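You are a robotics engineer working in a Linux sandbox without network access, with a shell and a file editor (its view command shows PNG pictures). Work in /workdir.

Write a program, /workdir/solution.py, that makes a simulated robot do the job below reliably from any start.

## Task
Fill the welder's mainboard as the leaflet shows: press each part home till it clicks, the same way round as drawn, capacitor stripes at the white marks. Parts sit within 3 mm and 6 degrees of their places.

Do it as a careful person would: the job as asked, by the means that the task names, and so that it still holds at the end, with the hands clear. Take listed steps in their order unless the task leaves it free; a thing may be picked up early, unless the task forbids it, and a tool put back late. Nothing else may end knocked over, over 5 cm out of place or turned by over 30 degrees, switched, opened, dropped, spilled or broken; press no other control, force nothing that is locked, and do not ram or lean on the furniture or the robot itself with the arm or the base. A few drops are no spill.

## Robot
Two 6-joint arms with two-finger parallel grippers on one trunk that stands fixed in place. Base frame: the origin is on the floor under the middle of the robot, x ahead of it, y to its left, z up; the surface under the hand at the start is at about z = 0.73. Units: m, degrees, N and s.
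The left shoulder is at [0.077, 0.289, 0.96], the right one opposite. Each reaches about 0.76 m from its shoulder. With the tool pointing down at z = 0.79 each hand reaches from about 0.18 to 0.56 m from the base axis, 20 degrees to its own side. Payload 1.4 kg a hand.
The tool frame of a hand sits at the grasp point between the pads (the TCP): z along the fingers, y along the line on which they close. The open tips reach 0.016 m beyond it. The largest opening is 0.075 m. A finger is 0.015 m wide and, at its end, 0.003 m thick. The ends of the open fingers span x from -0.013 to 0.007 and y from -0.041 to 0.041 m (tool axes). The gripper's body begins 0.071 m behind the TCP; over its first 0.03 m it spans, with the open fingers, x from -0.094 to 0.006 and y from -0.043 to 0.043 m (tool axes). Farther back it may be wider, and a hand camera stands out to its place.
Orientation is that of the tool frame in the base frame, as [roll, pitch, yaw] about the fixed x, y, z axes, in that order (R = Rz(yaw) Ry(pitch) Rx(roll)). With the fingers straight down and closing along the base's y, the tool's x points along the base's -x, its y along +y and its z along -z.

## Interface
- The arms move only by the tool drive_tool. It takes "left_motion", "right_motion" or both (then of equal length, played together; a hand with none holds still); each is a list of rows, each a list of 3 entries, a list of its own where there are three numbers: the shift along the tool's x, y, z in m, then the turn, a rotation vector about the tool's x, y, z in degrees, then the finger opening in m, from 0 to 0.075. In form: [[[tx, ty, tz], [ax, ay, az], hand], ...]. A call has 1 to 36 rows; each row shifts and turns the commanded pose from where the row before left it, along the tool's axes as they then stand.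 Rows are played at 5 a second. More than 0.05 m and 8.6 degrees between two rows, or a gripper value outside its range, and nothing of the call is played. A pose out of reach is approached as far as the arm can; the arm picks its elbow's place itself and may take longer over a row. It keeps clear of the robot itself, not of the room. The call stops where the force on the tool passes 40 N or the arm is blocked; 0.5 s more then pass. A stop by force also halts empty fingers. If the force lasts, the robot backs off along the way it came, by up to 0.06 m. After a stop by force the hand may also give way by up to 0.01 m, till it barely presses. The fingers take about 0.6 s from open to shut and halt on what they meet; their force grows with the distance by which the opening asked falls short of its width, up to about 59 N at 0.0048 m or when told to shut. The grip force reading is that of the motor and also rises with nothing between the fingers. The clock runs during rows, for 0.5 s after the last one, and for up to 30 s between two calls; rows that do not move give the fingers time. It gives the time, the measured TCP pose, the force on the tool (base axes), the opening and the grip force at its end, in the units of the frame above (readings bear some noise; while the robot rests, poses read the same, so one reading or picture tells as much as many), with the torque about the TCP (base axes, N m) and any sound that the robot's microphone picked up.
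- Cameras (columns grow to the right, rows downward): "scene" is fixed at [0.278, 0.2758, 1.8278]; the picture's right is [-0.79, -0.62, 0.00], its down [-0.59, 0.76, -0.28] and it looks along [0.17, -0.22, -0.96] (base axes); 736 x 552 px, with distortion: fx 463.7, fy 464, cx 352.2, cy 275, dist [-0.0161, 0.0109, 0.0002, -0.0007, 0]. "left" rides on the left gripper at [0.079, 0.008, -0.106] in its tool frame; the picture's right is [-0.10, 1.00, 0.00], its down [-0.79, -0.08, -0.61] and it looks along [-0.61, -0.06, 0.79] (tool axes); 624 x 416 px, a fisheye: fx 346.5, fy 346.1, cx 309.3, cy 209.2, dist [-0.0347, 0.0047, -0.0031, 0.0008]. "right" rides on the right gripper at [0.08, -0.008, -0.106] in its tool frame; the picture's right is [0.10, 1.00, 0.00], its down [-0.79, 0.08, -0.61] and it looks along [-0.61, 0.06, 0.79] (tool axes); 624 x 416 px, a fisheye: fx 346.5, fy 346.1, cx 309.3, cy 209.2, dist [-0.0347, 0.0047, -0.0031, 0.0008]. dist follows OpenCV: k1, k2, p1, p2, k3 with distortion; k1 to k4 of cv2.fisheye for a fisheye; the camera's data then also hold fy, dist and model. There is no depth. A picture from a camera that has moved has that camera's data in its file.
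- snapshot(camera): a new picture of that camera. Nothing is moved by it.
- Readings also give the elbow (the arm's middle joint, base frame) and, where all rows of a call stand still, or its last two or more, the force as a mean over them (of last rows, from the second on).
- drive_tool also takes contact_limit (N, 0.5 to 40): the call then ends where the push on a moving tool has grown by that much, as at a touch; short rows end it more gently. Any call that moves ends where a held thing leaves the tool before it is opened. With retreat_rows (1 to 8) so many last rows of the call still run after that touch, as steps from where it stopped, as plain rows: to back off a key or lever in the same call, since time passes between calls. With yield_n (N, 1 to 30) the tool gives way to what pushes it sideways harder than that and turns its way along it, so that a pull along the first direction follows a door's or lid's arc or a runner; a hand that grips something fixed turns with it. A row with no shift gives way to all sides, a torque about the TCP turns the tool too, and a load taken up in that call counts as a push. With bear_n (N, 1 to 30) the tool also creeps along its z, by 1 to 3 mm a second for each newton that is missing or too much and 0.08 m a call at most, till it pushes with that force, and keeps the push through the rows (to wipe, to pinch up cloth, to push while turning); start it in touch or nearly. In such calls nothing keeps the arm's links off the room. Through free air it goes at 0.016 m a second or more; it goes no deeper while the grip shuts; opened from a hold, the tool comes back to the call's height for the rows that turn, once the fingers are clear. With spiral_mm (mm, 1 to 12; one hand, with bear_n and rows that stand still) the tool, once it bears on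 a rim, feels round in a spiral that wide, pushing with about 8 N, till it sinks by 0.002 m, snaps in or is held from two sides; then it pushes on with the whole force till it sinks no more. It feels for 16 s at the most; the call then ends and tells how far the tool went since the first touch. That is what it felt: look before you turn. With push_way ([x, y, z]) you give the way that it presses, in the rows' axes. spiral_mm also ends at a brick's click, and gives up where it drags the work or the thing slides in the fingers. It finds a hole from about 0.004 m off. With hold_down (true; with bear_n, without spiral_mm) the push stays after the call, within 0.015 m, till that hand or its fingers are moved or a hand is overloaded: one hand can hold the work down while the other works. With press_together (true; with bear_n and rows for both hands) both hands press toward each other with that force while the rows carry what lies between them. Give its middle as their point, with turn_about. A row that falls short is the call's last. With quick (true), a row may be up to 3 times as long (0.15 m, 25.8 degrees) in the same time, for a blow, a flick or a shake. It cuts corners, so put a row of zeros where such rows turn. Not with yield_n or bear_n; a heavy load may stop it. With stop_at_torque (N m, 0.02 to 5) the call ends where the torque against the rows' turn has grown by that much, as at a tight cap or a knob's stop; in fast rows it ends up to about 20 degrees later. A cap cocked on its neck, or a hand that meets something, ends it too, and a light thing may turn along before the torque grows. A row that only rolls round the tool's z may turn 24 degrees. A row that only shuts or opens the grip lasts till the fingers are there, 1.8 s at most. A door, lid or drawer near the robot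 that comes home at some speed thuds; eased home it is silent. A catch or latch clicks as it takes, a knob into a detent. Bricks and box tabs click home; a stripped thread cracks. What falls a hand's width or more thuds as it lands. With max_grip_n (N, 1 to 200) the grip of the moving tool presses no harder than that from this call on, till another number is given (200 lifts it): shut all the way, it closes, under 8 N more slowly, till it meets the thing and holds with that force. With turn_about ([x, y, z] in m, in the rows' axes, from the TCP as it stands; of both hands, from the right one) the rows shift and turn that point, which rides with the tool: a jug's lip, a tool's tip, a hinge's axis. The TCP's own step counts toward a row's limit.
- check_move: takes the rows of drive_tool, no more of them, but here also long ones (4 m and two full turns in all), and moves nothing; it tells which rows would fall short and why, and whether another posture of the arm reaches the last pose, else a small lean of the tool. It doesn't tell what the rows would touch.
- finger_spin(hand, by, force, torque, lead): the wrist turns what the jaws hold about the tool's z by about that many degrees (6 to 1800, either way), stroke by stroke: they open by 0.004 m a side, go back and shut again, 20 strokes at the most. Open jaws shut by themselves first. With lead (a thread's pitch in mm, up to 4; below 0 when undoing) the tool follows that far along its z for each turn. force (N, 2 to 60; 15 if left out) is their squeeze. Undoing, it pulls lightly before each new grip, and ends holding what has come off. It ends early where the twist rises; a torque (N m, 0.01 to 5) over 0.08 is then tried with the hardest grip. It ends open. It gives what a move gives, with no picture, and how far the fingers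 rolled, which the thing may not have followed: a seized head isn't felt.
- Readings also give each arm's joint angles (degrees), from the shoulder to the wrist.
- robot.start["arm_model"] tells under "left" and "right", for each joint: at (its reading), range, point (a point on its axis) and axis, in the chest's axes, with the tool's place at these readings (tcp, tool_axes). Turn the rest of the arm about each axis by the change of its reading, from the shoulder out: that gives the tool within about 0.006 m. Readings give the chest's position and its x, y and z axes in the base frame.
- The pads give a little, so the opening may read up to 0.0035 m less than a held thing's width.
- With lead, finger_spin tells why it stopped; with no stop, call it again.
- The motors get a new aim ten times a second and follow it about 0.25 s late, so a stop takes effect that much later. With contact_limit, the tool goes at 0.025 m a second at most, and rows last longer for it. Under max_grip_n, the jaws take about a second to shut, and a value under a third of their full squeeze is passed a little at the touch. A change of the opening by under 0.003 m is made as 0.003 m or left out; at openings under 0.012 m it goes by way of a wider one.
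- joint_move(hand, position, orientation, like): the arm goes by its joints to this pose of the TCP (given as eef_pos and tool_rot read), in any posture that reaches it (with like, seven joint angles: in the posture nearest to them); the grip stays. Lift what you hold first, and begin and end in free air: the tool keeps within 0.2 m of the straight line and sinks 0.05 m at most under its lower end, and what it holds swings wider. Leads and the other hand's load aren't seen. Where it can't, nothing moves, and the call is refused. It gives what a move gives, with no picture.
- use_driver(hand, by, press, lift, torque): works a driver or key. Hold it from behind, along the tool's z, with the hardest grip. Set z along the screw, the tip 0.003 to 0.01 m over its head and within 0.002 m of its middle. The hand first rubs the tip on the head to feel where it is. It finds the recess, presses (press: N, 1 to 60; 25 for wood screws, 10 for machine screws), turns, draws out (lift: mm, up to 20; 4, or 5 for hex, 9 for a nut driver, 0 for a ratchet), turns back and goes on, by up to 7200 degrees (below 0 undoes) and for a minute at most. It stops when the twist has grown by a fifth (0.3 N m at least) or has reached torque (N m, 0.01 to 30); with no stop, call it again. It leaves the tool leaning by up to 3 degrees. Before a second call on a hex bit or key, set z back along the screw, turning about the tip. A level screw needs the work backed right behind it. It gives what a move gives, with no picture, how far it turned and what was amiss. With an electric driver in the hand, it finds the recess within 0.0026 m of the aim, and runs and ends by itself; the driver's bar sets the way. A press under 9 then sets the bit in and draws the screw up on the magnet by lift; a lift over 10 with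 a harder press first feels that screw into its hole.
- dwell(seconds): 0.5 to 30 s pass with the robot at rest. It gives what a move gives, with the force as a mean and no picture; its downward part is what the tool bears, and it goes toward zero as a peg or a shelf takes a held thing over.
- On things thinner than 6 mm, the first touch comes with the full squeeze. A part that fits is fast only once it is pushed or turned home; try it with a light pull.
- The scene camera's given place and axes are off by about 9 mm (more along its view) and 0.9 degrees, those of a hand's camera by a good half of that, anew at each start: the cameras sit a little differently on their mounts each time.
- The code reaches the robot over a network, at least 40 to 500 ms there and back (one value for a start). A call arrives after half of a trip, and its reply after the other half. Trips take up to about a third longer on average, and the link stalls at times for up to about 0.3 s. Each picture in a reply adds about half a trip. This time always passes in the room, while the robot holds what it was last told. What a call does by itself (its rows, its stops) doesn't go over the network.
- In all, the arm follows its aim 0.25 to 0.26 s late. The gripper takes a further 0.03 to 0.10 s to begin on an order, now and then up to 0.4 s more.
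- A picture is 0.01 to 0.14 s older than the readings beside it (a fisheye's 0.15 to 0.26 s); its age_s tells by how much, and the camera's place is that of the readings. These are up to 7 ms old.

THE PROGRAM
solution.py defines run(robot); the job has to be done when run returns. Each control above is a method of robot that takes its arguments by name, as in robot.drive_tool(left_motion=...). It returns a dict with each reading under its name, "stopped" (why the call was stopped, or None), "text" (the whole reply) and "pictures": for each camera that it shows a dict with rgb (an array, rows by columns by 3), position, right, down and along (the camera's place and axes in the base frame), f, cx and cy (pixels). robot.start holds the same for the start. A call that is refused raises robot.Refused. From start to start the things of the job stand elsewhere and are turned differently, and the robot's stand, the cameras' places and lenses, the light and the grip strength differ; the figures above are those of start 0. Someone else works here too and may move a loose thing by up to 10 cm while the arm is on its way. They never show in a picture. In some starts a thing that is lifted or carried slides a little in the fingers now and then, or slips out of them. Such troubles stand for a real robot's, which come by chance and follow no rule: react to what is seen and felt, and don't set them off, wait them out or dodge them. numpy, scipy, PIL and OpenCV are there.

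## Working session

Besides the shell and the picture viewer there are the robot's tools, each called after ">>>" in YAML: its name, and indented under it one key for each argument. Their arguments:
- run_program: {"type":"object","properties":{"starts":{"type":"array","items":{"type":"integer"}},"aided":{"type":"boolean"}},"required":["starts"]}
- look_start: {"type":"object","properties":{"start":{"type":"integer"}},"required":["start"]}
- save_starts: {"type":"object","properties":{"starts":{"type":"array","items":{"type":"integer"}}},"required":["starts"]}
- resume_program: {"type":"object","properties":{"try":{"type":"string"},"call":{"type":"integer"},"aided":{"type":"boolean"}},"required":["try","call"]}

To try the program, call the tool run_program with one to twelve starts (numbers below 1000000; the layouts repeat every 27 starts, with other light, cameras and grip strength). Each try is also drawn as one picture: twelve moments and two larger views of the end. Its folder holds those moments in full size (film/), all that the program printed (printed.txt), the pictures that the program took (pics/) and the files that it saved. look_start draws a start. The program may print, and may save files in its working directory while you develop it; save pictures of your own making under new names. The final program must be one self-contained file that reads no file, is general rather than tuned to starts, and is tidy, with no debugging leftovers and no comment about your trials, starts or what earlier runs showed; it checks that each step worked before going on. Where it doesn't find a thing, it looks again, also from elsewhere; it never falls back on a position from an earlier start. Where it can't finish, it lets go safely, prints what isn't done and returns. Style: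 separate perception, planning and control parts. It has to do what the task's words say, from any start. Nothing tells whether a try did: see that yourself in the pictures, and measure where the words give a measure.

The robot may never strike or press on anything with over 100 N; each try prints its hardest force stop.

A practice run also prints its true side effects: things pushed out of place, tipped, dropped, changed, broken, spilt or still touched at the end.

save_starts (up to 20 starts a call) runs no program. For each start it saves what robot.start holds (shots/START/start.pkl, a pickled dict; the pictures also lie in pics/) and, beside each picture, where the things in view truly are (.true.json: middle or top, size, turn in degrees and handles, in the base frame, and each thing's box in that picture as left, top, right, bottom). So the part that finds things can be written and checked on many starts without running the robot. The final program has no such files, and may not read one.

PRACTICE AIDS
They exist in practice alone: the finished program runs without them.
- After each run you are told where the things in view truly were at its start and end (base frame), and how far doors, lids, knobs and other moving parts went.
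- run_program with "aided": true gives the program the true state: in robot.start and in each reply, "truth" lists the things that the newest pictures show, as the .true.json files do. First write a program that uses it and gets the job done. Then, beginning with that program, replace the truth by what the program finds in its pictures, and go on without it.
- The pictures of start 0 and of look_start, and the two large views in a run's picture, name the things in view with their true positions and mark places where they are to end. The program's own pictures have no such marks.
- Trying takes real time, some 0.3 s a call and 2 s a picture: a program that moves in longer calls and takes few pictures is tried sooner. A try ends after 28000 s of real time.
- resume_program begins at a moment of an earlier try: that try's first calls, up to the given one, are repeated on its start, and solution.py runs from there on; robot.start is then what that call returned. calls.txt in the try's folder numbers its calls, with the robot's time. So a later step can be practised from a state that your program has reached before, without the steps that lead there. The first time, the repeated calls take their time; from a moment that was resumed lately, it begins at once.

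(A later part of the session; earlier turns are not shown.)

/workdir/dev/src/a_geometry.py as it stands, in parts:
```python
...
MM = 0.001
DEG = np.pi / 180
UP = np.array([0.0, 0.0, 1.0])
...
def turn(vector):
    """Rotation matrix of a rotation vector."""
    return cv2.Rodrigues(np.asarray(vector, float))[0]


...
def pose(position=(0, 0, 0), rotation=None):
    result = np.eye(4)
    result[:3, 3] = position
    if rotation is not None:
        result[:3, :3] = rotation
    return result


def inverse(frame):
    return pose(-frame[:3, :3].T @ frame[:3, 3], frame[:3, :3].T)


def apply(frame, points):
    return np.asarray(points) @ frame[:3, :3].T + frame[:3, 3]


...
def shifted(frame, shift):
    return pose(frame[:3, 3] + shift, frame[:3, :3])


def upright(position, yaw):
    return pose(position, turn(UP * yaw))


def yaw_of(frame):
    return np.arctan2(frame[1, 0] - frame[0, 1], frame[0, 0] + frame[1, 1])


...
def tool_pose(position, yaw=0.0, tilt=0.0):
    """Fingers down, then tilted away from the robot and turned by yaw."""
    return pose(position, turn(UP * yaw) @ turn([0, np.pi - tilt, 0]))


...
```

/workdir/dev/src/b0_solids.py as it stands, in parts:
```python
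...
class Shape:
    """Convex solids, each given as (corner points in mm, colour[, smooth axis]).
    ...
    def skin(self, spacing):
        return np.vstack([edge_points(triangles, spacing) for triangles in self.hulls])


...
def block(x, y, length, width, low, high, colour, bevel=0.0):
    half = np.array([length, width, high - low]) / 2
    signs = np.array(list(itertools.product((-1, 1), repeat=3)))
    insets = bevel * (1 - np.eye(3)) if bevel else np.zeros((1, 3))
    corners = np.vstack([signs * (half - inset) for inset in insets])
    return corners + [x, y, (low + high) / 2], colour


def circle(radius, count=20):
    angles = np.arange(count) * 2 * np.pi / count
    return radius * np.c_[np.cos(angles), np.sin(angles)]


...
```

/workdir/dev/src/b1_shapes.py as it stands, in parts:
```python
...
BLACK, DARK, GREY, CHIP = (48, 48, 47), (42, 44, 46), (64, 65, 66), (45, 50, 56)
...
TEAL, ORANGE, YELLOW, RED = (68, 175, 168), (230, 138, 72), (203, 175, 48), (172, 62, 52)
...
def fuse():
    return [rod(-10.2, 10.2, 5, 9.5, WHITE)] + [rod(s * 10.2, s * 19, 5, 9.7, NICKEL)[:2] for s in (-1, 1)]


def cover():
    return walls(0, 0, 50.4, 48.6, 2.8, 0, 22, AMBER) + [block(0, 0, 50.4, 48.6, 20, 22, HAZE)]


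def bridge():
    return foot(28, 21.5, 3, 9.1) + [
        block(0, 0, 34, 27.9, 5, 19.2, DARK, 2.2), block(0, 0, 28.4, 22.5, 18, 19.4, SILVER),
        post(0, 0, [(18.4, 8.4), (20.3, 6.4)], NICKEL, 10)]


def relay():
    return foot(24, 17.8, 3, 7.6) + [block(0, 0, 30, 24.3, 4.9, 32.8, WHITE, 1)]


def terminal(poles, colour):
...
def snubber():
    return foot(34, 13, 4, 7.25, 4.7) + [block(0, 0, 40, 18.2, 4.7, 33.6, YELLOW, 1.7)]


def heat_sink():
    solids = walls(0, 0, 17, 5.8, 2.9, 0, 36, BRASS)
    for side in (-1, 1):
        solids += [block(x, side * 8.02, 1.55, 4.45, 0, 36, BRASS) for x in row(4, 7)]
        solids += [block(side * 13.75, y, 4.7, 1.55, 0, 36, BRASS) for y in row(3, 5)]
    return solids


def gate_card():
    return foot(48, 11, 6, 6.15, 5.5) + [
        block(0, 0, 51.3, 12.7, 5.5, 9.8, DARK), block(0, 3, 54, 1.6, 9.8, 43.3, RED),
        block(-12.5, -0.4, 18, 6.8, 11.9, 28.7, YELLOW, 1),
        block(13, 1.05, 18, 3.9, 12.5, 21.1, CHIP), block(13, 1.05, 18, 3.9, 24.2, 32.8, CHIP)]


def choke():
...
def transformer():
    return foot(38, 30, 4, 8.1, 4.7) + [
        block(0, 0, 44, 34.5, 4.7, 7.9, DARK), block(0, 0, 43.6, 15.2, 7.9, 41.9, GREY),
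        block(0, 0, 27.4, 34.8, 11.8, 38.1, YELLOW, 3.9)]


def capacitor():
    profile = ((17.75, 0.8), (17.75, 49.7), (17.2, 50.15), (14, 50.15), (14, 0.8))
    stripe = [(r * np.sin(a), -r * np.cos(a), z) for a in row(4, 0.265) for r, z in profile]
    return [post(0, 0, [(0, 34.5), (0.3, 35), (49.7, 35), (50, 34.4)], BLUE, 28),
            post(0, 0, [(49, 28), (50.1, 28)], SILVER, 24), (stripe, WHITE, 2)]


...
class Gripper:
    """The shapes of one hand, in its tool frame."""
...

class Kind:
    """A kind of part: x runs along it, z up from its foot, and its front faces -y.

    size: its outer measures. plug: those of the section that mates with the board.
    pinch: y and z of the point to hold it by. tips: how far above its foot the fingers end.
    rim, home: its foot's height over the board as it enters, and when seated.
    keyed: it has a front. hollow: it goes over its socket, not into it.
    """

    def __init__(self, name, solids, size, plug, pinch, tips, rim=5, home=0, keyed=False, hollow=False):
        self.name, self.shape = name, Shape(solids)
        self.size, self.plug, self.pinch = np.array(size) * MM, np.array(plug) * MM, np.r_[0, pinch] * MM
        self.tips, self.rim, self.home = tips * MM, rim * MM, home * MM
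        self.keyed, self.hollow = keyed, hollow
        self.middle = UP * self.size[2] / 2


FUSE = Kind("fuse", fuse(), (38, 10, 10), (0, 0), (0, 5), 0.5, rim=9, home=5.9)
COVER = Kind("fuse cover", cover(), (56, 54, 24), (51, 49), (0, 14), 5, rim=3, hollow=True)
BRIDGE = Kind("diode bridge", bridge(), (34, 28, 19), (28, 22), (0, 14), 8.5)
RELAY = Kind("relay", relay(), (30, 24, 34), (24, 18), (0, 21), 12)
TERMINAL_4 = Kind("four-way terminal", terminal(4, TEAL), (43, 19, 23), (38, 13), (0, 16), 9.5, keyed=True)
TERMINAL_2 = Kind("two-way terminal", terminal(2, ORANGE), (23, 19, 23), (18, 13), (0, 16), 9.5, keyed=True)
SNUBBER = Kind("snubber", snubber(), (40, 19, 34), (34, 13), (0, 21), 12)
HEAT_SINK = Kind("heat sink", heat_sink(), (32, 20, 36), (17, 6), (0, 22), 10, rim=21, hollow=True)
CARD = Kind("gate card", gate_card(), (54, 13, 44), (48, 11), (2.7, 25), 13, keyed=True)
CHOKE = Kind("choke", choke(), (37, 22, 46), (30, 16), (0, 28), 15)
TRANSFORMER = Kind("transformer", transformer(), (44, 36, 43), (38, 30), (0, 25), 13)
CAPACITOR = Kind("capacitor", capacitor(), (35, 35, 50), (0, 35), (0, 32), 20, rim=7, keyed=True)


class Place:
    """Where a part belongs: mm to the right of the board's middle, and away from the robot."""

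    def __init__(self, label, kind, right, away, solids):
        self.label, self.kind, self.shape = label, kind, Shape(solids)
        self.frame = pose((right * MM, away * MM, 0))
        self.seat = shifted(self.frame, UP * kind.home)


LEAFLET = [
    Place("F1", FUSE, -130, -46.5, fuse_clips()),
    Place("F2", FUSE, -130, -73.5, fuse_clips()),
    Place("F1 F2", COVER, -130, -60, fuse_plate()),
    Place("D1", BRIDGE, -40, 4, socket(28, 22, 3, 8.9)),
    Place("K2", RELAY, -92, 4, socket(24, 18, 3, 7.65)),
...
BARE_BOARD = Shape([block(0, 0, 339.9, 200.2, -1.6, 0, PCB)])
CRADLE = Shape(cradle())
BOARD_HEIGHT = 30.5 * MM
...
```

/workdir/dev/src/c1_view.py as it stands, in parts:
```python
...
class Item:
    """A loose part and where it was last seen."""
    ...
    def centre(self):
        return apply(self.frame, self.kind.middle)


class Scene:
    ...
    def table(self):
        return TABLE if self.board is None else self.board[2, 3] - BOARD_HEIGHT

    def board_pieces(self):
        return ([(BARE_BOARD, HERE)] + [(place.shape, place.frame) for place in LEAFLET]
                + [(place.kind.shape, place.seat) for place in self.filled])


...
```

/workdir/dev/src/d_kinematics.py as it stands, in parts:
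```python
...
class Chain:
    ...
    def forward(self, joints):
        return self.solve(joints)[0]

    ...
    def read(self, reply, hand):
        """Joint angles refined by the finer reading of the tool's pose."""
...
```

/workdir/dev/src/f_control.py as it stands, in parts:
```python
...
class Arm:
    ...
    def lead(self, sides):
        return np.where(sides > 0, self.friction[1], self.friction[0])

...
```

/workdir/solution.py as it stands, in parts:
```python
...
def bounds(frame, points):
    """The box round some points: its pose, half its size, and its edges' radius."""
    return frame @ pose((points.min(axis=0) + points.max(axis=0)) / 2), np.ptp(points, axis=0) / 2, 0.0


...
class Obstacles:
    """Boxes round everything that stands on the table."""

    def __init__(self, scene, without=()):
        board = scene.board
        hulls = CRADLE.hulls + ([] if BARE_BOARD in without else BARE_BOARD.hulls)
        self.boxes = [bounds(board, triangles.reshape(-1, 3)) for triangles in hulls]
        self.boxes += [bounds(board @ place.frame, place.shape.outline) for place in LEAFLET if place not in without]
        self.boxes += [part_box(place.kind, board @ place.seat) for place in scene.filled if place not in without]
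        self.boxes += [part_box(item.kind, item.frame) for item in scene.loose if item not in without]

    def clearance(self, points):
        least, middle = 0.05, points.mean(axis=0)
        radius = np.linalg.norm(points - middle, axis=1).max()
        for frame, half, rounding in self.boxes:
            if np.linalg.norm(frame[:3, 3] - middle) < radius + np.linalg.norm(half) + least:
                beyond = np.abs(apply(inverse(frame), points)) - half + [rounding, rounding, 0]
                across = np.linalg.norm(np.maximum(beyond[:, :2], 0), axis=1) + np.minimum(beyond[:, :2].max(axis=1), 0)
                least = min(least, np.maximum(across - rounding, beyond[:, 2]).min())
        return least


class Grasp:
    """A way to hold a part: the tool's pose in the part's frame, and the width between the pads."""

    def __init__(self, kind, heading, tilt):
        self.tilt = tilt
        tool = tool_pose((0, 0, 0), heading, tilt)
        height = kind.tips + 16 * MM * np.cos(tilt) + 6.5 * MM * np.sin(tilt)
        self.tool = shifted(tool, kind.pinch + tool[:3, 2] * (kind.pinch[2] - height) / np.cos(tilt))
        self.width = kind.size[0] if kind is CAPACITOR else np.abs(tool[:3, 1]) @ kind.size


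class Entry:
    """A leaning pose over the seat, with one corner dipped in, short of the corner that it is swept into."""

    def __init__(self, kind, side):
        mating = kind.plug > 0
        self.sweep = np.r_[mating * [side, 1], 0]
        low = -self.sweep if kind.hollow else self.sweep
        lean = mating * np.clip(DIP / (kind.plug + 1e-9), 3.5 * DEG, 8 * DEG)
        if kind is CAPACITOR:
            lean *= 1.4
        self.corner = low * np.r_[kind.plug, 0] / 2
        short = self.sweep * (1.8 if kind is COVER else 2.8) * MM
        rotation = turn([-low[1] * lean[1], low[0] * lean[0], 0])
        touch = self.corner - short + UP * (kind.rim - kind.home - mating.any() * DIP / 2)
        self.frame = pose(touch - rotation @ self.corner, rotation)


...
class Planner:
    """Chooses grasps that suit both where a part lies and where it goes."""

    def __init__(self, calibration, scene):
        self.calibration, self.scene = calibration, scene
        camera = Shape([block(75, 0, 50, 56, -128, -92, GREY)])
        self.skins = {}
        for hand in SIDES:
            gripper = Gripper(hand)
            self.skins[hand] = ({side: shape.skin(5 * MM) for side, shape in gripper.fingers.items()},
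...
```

```bash
cd /workdir/dev
cat > src/e_planning.py <<'E'


# ---------------------------------------------------------------- Planning

SIDES = {"left": 1, "right": -1}
WIDEST = 0.075
CARRY_HEIGHT = 68 * MM
# The hand's camera, in the tool frame, has to stay ahead of the robot's body.
HAND_CAMERA = np.array([0.08, 0, -0.106])
BODY_FRONT = 0.21
LEAFLET_STAND = (pose((0, 0.18, -BOARD_HEIGHT), turn([-12 * DEG, 0, 0])) @ pose((0, 0.02, 0.2)),
                 np.array([0.33, 0.02, 0.2]), 0.0)
# Successive tries at a socket: how much the part leans, and by how many mm it comes down short, along and across.
ENTRIES = ((1.0, 3.0, 4.0), (1.3, 4.0, 6.5), (1.3, 2.5, 2.0), (1.5, 4.0, 5.0))


def bounds(frame, points):
    """The box round some points: its pose, half its size, and its edges' radius."""
    return frame @ pose((points.min(axis=0) + points.max(axis=0)) / 2), np.ptp(points, axis=0) / 2, 0.0


def part_box(kind, frame):
    return frame @ pose(kind.middle), kind.size / 2, kind.size[0] / 2 if kind is CAPACITOR else 0.0


class Obstacles:
    """Boxes round everything that stands on the table."""

    def __init__(self, scene, without=()):
        board = scene.board
        hulls = CRADLE.hulls + ([] if BARE_BOARD in without else BARE_BOARD.hulls)
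        self.boxes = [(board @ LEAFLET_STAND[0], *LEAFLET_STAND[1:])]
        self.boxes += [bounds(board, triangles.reshape(-1, 3)) for triangles in hulls]
        self.boxes += [bounds(board @ place.frame, place.shape.outline) for place in LEAFLET if place not in without]
        self.boxes += [part_box(place.kind, board @ place.seat) for place in scene.filled if place not in without]
        self.boxes += [part_box(item.kind, item.frame) for item in scene.loose if item not in without]

    def clearance(self, points):
        least, middle = 0.05, points.mean(axis=0)
        radius = np.linalg.norm(points - middle, axis=1).max()
        for frame, half, rounding in self.boxes:
            if np.linalg.norm(frame[:3, 3] - middle) < radius + np.linalg.norm(half) + least:
                beyond = np.abs(apply(inverse(frame), points)) - half + [rounding, rounding, 0]
                across = np.linalg.norm(np.maximum(beyond[:, :2], 0), axis=1) + np.minimum(beyond[:, :2].max(axis=1), 0)
                least = min(least, np.maximum(across - rounding, beyond[:, 2]).min())
        return least


class Grasp:
    """A way to hold a part: the tool's pose in the part's frame, and the width between the pads."""

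    def __init__(self, kind, heading, tilt, tips=None):
        self.tilt = tilt
        tool = tool_pose((0, 0, 0), heading, tilt)
        tips = kind.tips if tips is None else tips
        pinch = kind.pinch + UP * max(tips + 5 * MM - kind.pinch[2], 0)
        height = tips + 16 * MM * np.cos(tilt) + 6.5 * MM * abs(np.sin(tilt))
        self.tool = shifted(tool, pinch + tool[:3, 2] * (pinch[2] - height) / np.cos(tilt))
        self.width = kind.size[0] if kind is CAPACITOR else np.abs(tool[:3, 1]) @ kind.size


class Entry:
    """A leaning pose over the seat, with one corner dipped in, short of the corner that it is swept into."""

    def __init__(self, kind, side, attempt=0):
        leaning, *short = ENTRIES[attempt]
        mating = kind.plug > 0
        self.side = side
        self.sweep = np.r_[mating * [side, 1], 0]
        self.short = self.sweep * np.r_[short, 0] * MM * ([1, 0.4, 1] if kind is COVER else 1)
        low = -self.sweep if kind.hollow else self.sweep
        lean = mating * np.minimum(leaning * np.array(kind.lean) * DEG, 15 * DEG)
        self.corner = low * np.r_[kind.plug, 0] / 2
        rotation = turn([-low[1] * lean[1], low[0] * lean[0], 0])
        touch = self.corner - self.short + UP * (kind.rim - kind.home - mating.any() * MM)
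        self.frame = pose(touch - rotation @ self.corner, rotation)


class Stop:
    """One end of a transfer: what it costs, and the gap to leave at each pad."""

    def __init__(self, cost=np.inf, gap=0.0):
        self.cost, self.gap = cost, gap


class Plan:
    """How one hand takes one part to its place, or to a spot on the table."""

    def __init__(self, hand, item, grasp, pick, drop, place=None, side=0, spot=None):
        self.hand, self.item, self.grasp, self.pick, self.drop = hand, item, grasp, pick, drop
        self.place, self.side, self.spot = place, side, spot
        self.cost = pick.cost + drop.cost


def cheapest(options):
    return min((option for option in options if option.cost < np.inf), key=lambda option: option.cost, default=None)


class Planner:
    """Chooses grasps that suit both where a part lies and where it goes."""

    def __init__(self, calibration, scene):
        self.calibration, self.scene = calibration, scene
        camera = Shape([block(75, 0, 50, 56, -128, -92, GREY)])
        self.skins = {}
        for hand in SIDES:
            gripper = Gripper(hand)
            self.skins[hand] = ({side: shape.skin(5 * MM) for side, shape in gripper.fingers.items()},
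                                np.vstack([gripper.palm.skin(10 * MM), camera.skin(8 * MM)]))

    def hand_points(self, hand, tool, opening):
        fingers, body = self.skins[hand]
        return apply(tool, np.vstack([skin + [0, side * opening / 2, 0] for side, skin in fingers.items()] + [body]))

    def strain(self, hand, tool):
        """How awkward a tool pose is for the arm; infinite if it is out of reach."""
        chain = self.calibration.chains[hand]
        offset = tool[:2, 3] - chain.points[0, :2]
        bearing = -np.arctan2(offset[1], offset[0])
        links, miss = self.calibration.reach(hand, tool, np.r_[bearing, np.radians([40, 75, 40, 90]), bearing])
        ahead = apply(chain.forward(links), HAND_CAMERA)[0] - BODY_FRONT
        if miss > 0.5 * MM or ahead < 0:
            return np.inf
        margin = np.minimum(links - chain.limits[0], chain.limits[1] - links) / DEG
        near_ends = np.maximum([8, 8, 22, 8, 8, 8] - margin, 0) / [3, 3, 10, 3, 3, 3]
        return (near_ends ** 2).sum() + max(2.5 - ahead / (10 * MM), 0) ** 2

    def stop(self, hand, grasp, frame, obstacles, widest, wanted, passing=()):
        """Rate a grasp on a part in this pose, and in those that it passes while held."""
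        tool = frame @ grasp.tool
        others = [other @ grasp.tool for other in passing]
        cost = 0.0
        lifted = shifted(tool, UP * (self.scene.board[2, 3] + CARRY_HEIGHT - frame[2, 3]))
        for stage, weight in [(tool, 0.5), (lifted, 0.1)] + [(other, 0.5) for other in others]:
            cost += weight * self.strain(hand, stage)
            if cost == np.inf:
                return Stop()
        points = self.hand_points(hand, tool, grasp.width)
        if points[:, 2].min() < frame[2, 3] - 2 * MM:
            return Stop()
        gap = min(max(obstacles.clearance(points) / 2, 2 * MM), widest, (WIDEST - grasp.width) / 2)
        room = min([gap, obstacles.clearance(self.hand_points(hand, tool, grasp.width + 2 * gap))]
                   + [obstacles.clearance(self.hand_points(hand, other, grasp.width)) for other in others])
        if room < 0.4 * wanted:
            return Stop()
        return Stop(cost + (5 * max(1 - room / wanted, 0)) ** 2, gap)

    def table_stop(self, hand, grasp, frame, obstacles):
        return self.stop(hand, grasp, frame, obstacles, 9 * MM, 6 * MM)

    def insertions(self, place):
        """Every hand, grasp and side by which a part can go into this place, with its rating."""
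        kind, goal = place.kind, self.scene.board @ place.seat
        shared = [other for other in LEAFLET if set(other.label.split()) & set(place.label.split())]
        obstacles = Obstacles(self.scene, [BARE_BOARD] + shared + self.scene.on_table())
        twists = (0, -15, 15, -30, 30, -45, 45) if kind is CAPACITOR else (0,)
        options = []
        for hand, twist, tilt in itertools.product(SIDES, twists, range(-5, 50, 5)):
            if SIDES[hand] * goal[1, 3] > -0.1:
                grasp = Grasp(kind, (90 + twist) * DEG, tilt * DEG)
                drops = {side: self.stop(hand, grasp, goal, obstacles, 4 * MM, 4 * MM, [goal @ Entry(kind, side).frame])
                         for side in ((-1, 1) if kind.plug[0] else (0,))}
                side = min(drops, key=lambda side: drops[side].cost)
                drops[side].cost += ((tilt - (8 if kind is FUSE else 20)) / 14) ** 2 + (twist / 40) ** 2
                if drops[side].cost < np.inf:
                    options.append((hand, grasp, side, drops[side]))
        return options

    def direct(self, item, place, insertions):
        obstacles = Obstacles(self.scene, [item])
        return cheapest(Plan(hand, item, grasp, self.table_stop(hand, grasp, item.frame, obstacles), drop, place, side)
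                        for hand, grasp, side, drop in insertions if SIDES[hand] * item.frame[1, 3] > -0.15)

    def plan(self, place):
        """The best plan to bring a part to this place, or to where it can be taken better; None if there is none."""
        items = [item for item in self.scene.loose if item.kind is place.kind]
        insertions = self.insertions(place)
        plan = cheapest(filter(None, (self.direct(item, place, insertions) for item in items)))
        if plan and plan.cost < min(drop.cost for *_, drop in insertions) + 9:
            return plan
        detour = cheapest(filter(None, (self.detour(item, place, insertions) for item in items)))
        return detour if detour and (plan is None or detour.pick.cost < plan.pick.cost - 5) else plan

    def spots(self, item, place, insertions):
        """Free spots on the table from which a part can go to its place, the nearest first."""
        obstacles, goal = Obstacles(self.scene, [item]), self.scene.board @ place.seat
        reach = np.c_[circle(0.5 * np.linalg.norm(item.kind.size[:2]), 12), np.zeros(12)]
        reach = np.vstack([reach, reach + UP * BOARD_HEIGHT])
        grid = [np.array([x, y, self.scene.table()]) for x in np.arange(0.36, 0.6, 0.03) for y in np.arange(-0.45, 0.46, 0.03)]
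        room = [min(obstacles.clearance(reach + point), 35 * MM) for point in grid]
        score = [np.linalg.norm(point - goal[:3, 3]) + 0.5 * np.linalg.norm(point - item.frame[:3, 3]) - 20 * free
                 for point, free in zip(grid, room)]
        least = min((drop.cost for *_, drop in insertions), default=0)
        for index in np.argsort(score)[:40]:
            for swing in (0, 30, -30):
                spot = upright(grid[index], yaw_of(goal) + swing * DEG)
                trial = Item(item.kind, spot)
                around = Obstacles(self.scene, [item])
                if any(self.table_stop(hand, grasp, trial.frame, around).cost + drop.cost < least + 4
                       for hand, grasp, _, drop in insertions if drop.cost < least + 3):
                    yield spot

    def detour(self, item, place, insertions):
        """A plan that takes a part by any grasp, and stands it on a better spot."""
        kind, obstacles = item.kind, Obstacles(self.scene, [item])
        headings = range(0, 360, 30 if kind is CAPACITOR else 90)
        heights = (kind.tips, max(kind.size[2] - 11 * MM, kind.tips))
        picks = []
        for hand, heading, tilt, tips in itertools.product(SIDES, headings, range(-20, 45, 10), heights):
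            if SIDES[hand] * item.frame[1, 3] > -0.15:
                grasp = Grasp(kind, heading * DEG, tilt * DEG, tips)
                pick = self.table_stop(hand, grasp, item.frame, obstacles)
                pick.cost += (tilt / 30) ** 2 + 2 * (tips > kind.tips) + (heading != 90)
                if pick.cost < np.inf:
                    picks.append((hand, grasp, pick))
        picks = sorted(picks, key=lambda option: option[2].cost)[:12]
        plans = [Plan(hand, item, grasp, pick, self.table_stop(hand, grasp, spot, obstacles), spot=spot)
                 for spot in itertools.islice(self.spots(item, place, insertions), 12 if picks else 0)
                 for hand, grasp, pick in picks]
        return cheapest(plans)

    def put_back(self, plan):
        """A plan to stand the part that is in the hand on the table again."""
        obstacles, insertions = Obstacles(self.scene), self.insertions(plan.place)
        spots = list(itertools.islice(self.spots(plan.item, plan.place, insertions), 6)) + [plan.item.frame]
        plans = [Plan(plan.hand, plan.item, plan.grasp, plan.pick, self.table_stop(plan.hand, plan.grasp, spot, obstacles),
                      spot=spot) for spot in spots]
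        return cheapest(plans) or Plan(plan.hand, plan.item, plan.grasp, plan.pick, plan.pick, spot=plan.item.frame)
E
python3 - <<'E'
s=open('src/b1_shapes.py').read()
a=s.index('class Kind:'); b=s.index('class Place:')
s=s[:a]+'''class Kind:
    """A kind of part: x runs along it, z up from its foot, and its front faces -y.

    size: its outer measures. plug: those of the section that mates with the board.
    lean: degrees by which it is tipped along and across to enter.
    pinch: y and z of the point to hold it by. tips: how far above its foot the fingers end.
    rim, home: its foot's height over the board as it enters, and when seated.
    hollow: it goes over its socket, not into it.
    """

    def __init__(self, name, solids, size, plug, lean, pinch, tips, rim=5, home=0, hollow=False):
        self.name, self.shape, self.lean, self.hollow = name, Shape(solids), lean, hollow
        self.size, self.plug, self.pinch = np.array(size) * MM, np.array(plug) * MM, np.r_[0, pinch] * MM
        self.tips, self.rim, self.home = tips * MM, rim * MM, home * MM
        self.middle = UP * self.size[2] / 2


FUSE = Kind("fuse", fuse(), (38, 10, 10), (0, 0), (0, 0), (0, 5), -0.5, rim=9, home=5.9)
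COVER = Kind("fuse cover", cover(), (56, 54, 24), (51, 49), (3.5, 3.5), (0, 14), 5, rim=3, hollow=True)
BRIDGE = Kind("diode bridge", bridge(), (34, 28, 19), (28, 22), (4.5, 7), (0, 14), 8)
RELAY = Kind("relay", relay(), (30, 24, 34), (24, 18), (5, 8), (0, 21), 12)
TERMINAL_4 = Kind("four-way terminal", terminal(4, TEAL), (43, 19, 23), (38, 13), (3.5, 9), (0, 15), 8.5, rim=4.5)
TERMINAL_2 = Kind("two-way terminal", terminal(2, ORANGE), (23, 19, 23), (18, 13), (6, 9), (0, 15), 8.5, rim=4.5)
SNUBBER = Kind("snubber", snubber(), (40, 19, 34), (34, 13), (3.5, 10), (0, 20), 11)
HEAT_SINK = Kind("heat sink", heat_sink(), (32, 20, 36), (17, 6), (6, 13), (0, 20), 9, rim=21, hollow=True)
CARD = Kind("gate card", gate_card(), (54, 13, 44), (48, 11), (3, 10), (2.7, 23), 12)
CHOKE = Kind("choke", choke(), (37, 22, 46), (30, 16), (4, 9), (0, 27), 15)
TRANSFORMER = Kind("transformer", transformer(), (44, 36, 43), (38, 30), (3.5, 5.5), (0, 25), 13)
CAPACITOR = Kind("capacitor", capacitor(), (35, 35, 50), (0, 35), (0, 6), (0, 32), 20, rim=7)


'''+s[b:]
open('src/b1_shapes.py','w').write(s)
s=open('src/c1_view.py').read()
s=s.replace('''    def board_pieces(self):''','''    def on_table(self):
        return [item for item in self.loose if item.centre()[2] < self.table() + 0.6 * item.kind.size.max()]

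    def board_pieces(self):''')
open('src/c1_view.py','w').write(s)
E
cat pl1.py fake.py
```

```text
from sv3 import *
import time
for s in range(6):
    st=D[s][0]; lay=pickle.load(open(f'lay{s}.pkl','rb')); sc=Scene(); sc.board=lay[-1]
    sc.loose=[Item(KINDS[k],upright((*f[:2,3],.73),yaw_of(f))) for k,f in lay[:-1]]
    P=Planner(Calibration({h:Chain(st,h) for h in SIDES}),sc); o=[]; t=time.time()
    for pl in LEAFLET:
        items=[i for i in sc.loose if i.kind is pl.kind]; p=P.plan(items,pl)
        if p is None: o.append(f'{pl.label}:NONE{items[0].frame[:2,3]}'); sc.loose.remove(items[0])
        else:
            o.append(f'{pl.label}:t{p.grasp.tilt/DEG:.0f} c{p.cost:.1f} g{p.pick_gap*1e3:.0f}/{p.drop_gap*1e3:.0f} e{P.posture(p.hand,p.goal@p.grasp.tool)[2]/DEG:.0f}'); sc.loose.remove(p.item)
        sc.filled.append(pl)
    print(s,round(time.time()-t),'|'.join(o))
# toy simulator for smoke tests: python3 fake.py START
import sys,pickle,os; sys.path.insert(0,'/workdir'); import solution as S, numpy as np, cv2
from solution import *
from scipy.spatial.transform import Rotation
class Fake:
    Refused=ValueError
    def __init__(s,n):
        st=pickle.load(open(f'/workdir/shots/{n}/start.pkl','rb')); lay=pickle.load(open(f'/workdir/dev/lay{n}.pkl','rb')); s.rng=np.random.default_rng(n)
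        s.board=lay[-1]; s.parts=[[KINDS[k],upright((*f[:2,3],.73),yaw_of(f))] for k,f in lay[:-1]]
        s.ch={h:Chain(st,h) for h in SIDES}; s.q={h:s.ch[h].read(st,h) for h in SIDES}; s.c=dict(s.q); s.aim={h:s.ch[h].forward(s.q[h]) for h in SIDES}
        s.op={h:.075 for h in SIDES}; s.held={h:None for h in SIDES}; s.st=st; s.lens={h:Lens(st['pictures'][h]) for h in SIDES}; s.g={h:Gripper(h) for h in SIDES}; s.mount={}; s.text=''; s.home=set(); s.hook=None
        for h in SIDES:
            d=st['pictures'][h]; s.mount[h]=inverse(pose(d['position'],np.array([d['right'],d['down'],d['along']]).T))@read_pose(st,h)
        s.start=dict(st); s.start['pictures']={h:s.pic(h) for h in SIDES}
    def pic(s,h):
        C=s.ch[h].forward(s.q[h])@inverse(s.mount[h]); I=inverse(C); sc=Scene()
        B=[Body(sc.board_pieces()+[(CRADLE,HERE)],I@s.board),Body(s.g[h].pieces(s.op[h]),s.mount[h])]+[Body([(k.shape,HERE)],I@f) for k,f in s.parts]
        r=Rendering(s.lens[h],B,np.array([0,0,624,416]),C[2,:3],2); im=r.paint(r.colours)+s.rng.normal(0,2,(416,624,3))
        return dict(s.st['pictures'][h],rgb=np.clip(im,0,255).astype(np.uint8))
    def rep(s,pics=None):
        o=dict(stopped=None,text=s.text,pictures=pics or {}); s.text=''
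        for h in SIDES:
            T=s.ch[h].forward(s.q[h]); o.update({h+'_eef_pos':T[:3,3].round(4),h+'_tool_rot':Rotation.from_matrix(T[:3,:3]).as_euler('xyz',degrees=True).round(1),h+'_joint angles':np.insert(np.degrees(s.q[h]),2,0).round(1),h+'_opening':s.op[h],h+'_force':[0,0,0],h+'_finger_force':0})
        return o
    def step(s,h,w):
        s.c[h]=s.ch[h].reach(s.aim[h],s.c[h])[0]; e=s.c[h]-s.q[h]; q=s.c[h]-np.clip(e,*(FRICTION-np.array([[-1],[1]])*PLAY[0])); H=s.held[h]
        if H:
            p=s.parts[H[0]]; old=s.ch[h].forward(s.q[h])@H[1]; P=s.ch[h].forward(q)@H[1]; floor=.73; inside=False
            for pl in LEAFLET:
                d=step_between(s.board@pl.seat,old)
                if pl.kind is p[0] and np.abs(d[:2]).max()<.015:
                    inside=np.abs(d[:2]).max()<.0012 or d[2]<p[0].rim-p[0].home-.001; floor=s.board[2,3]+(p[0].home if inside else p[0].rim); seat=s.board@pl.seat
            if P[2,3]<floor:
                if inside and P[2,3]<floor-.03 and H[0] not in s.home: s.text+='snap'; s.home.add(H[0])
                P=shifted(old,UP*(floor-old[2,3]))
                if inside: P[:2,3]=seat[:2,3]
                q=s.ch[h].reach(P@inverse(H[1]),s.q[h])[0]
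            p[1]=P
        s.q[h]=q; T=s.ch[h].forward(q)
        if H and w>s.op[h]: s.held[h]=H=None
        if not H:
            s.op[h]=w
            for i,(k,f) in enumerate(s.parts):
                G=inverse(T)@f; width=k.size[0] if k is CAPACITOR else k.size[np.argmax(np.abs(G[1,:3]))]
                if np.linalg.norm(apply(G,k.middle))<.022 and w<width:
                    G[1,3]-=apply(G,k.middle)[1]; s.held[h]=(i,G); s.op[h]=width-.001; s.parts[i][1]=T@G
        if s.hook: s.hook(s,h)
    def drive_tool(s,**k):
        for h in SIDES:
            for a,b,w in k.get(h+'_motion',[]):
                assert np.linalg.norm(a)<=.05 and np.linalg.norm(b)<=8.6 and 0<=w<=.075
                s.aim[h]=s.aim[h]@pose(a,turn(np.radians(b))); s.step(h,w)
        return s.rep()
    def joint_move(s,hand,position,orientation,like):
        s.aim[hand]=pose(position,Rotation.from_euler('xyz',orientation,degrees=True).as_matrix()); s.c[hand]=np.radians(like)[JOINTS]; s.step(hand,s.op[hand]); return s.rep()
    def dwell(s,seconds): return s.rep()
    def check_move(s,**k): return s.rep()
    def snapshot(s,camera): return s.rep({camera:s.pic(camera)})
if __name__=='__main__':
    os.chdir('/tmp'); S.run(Fake(int(sys.argv[1])))
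```

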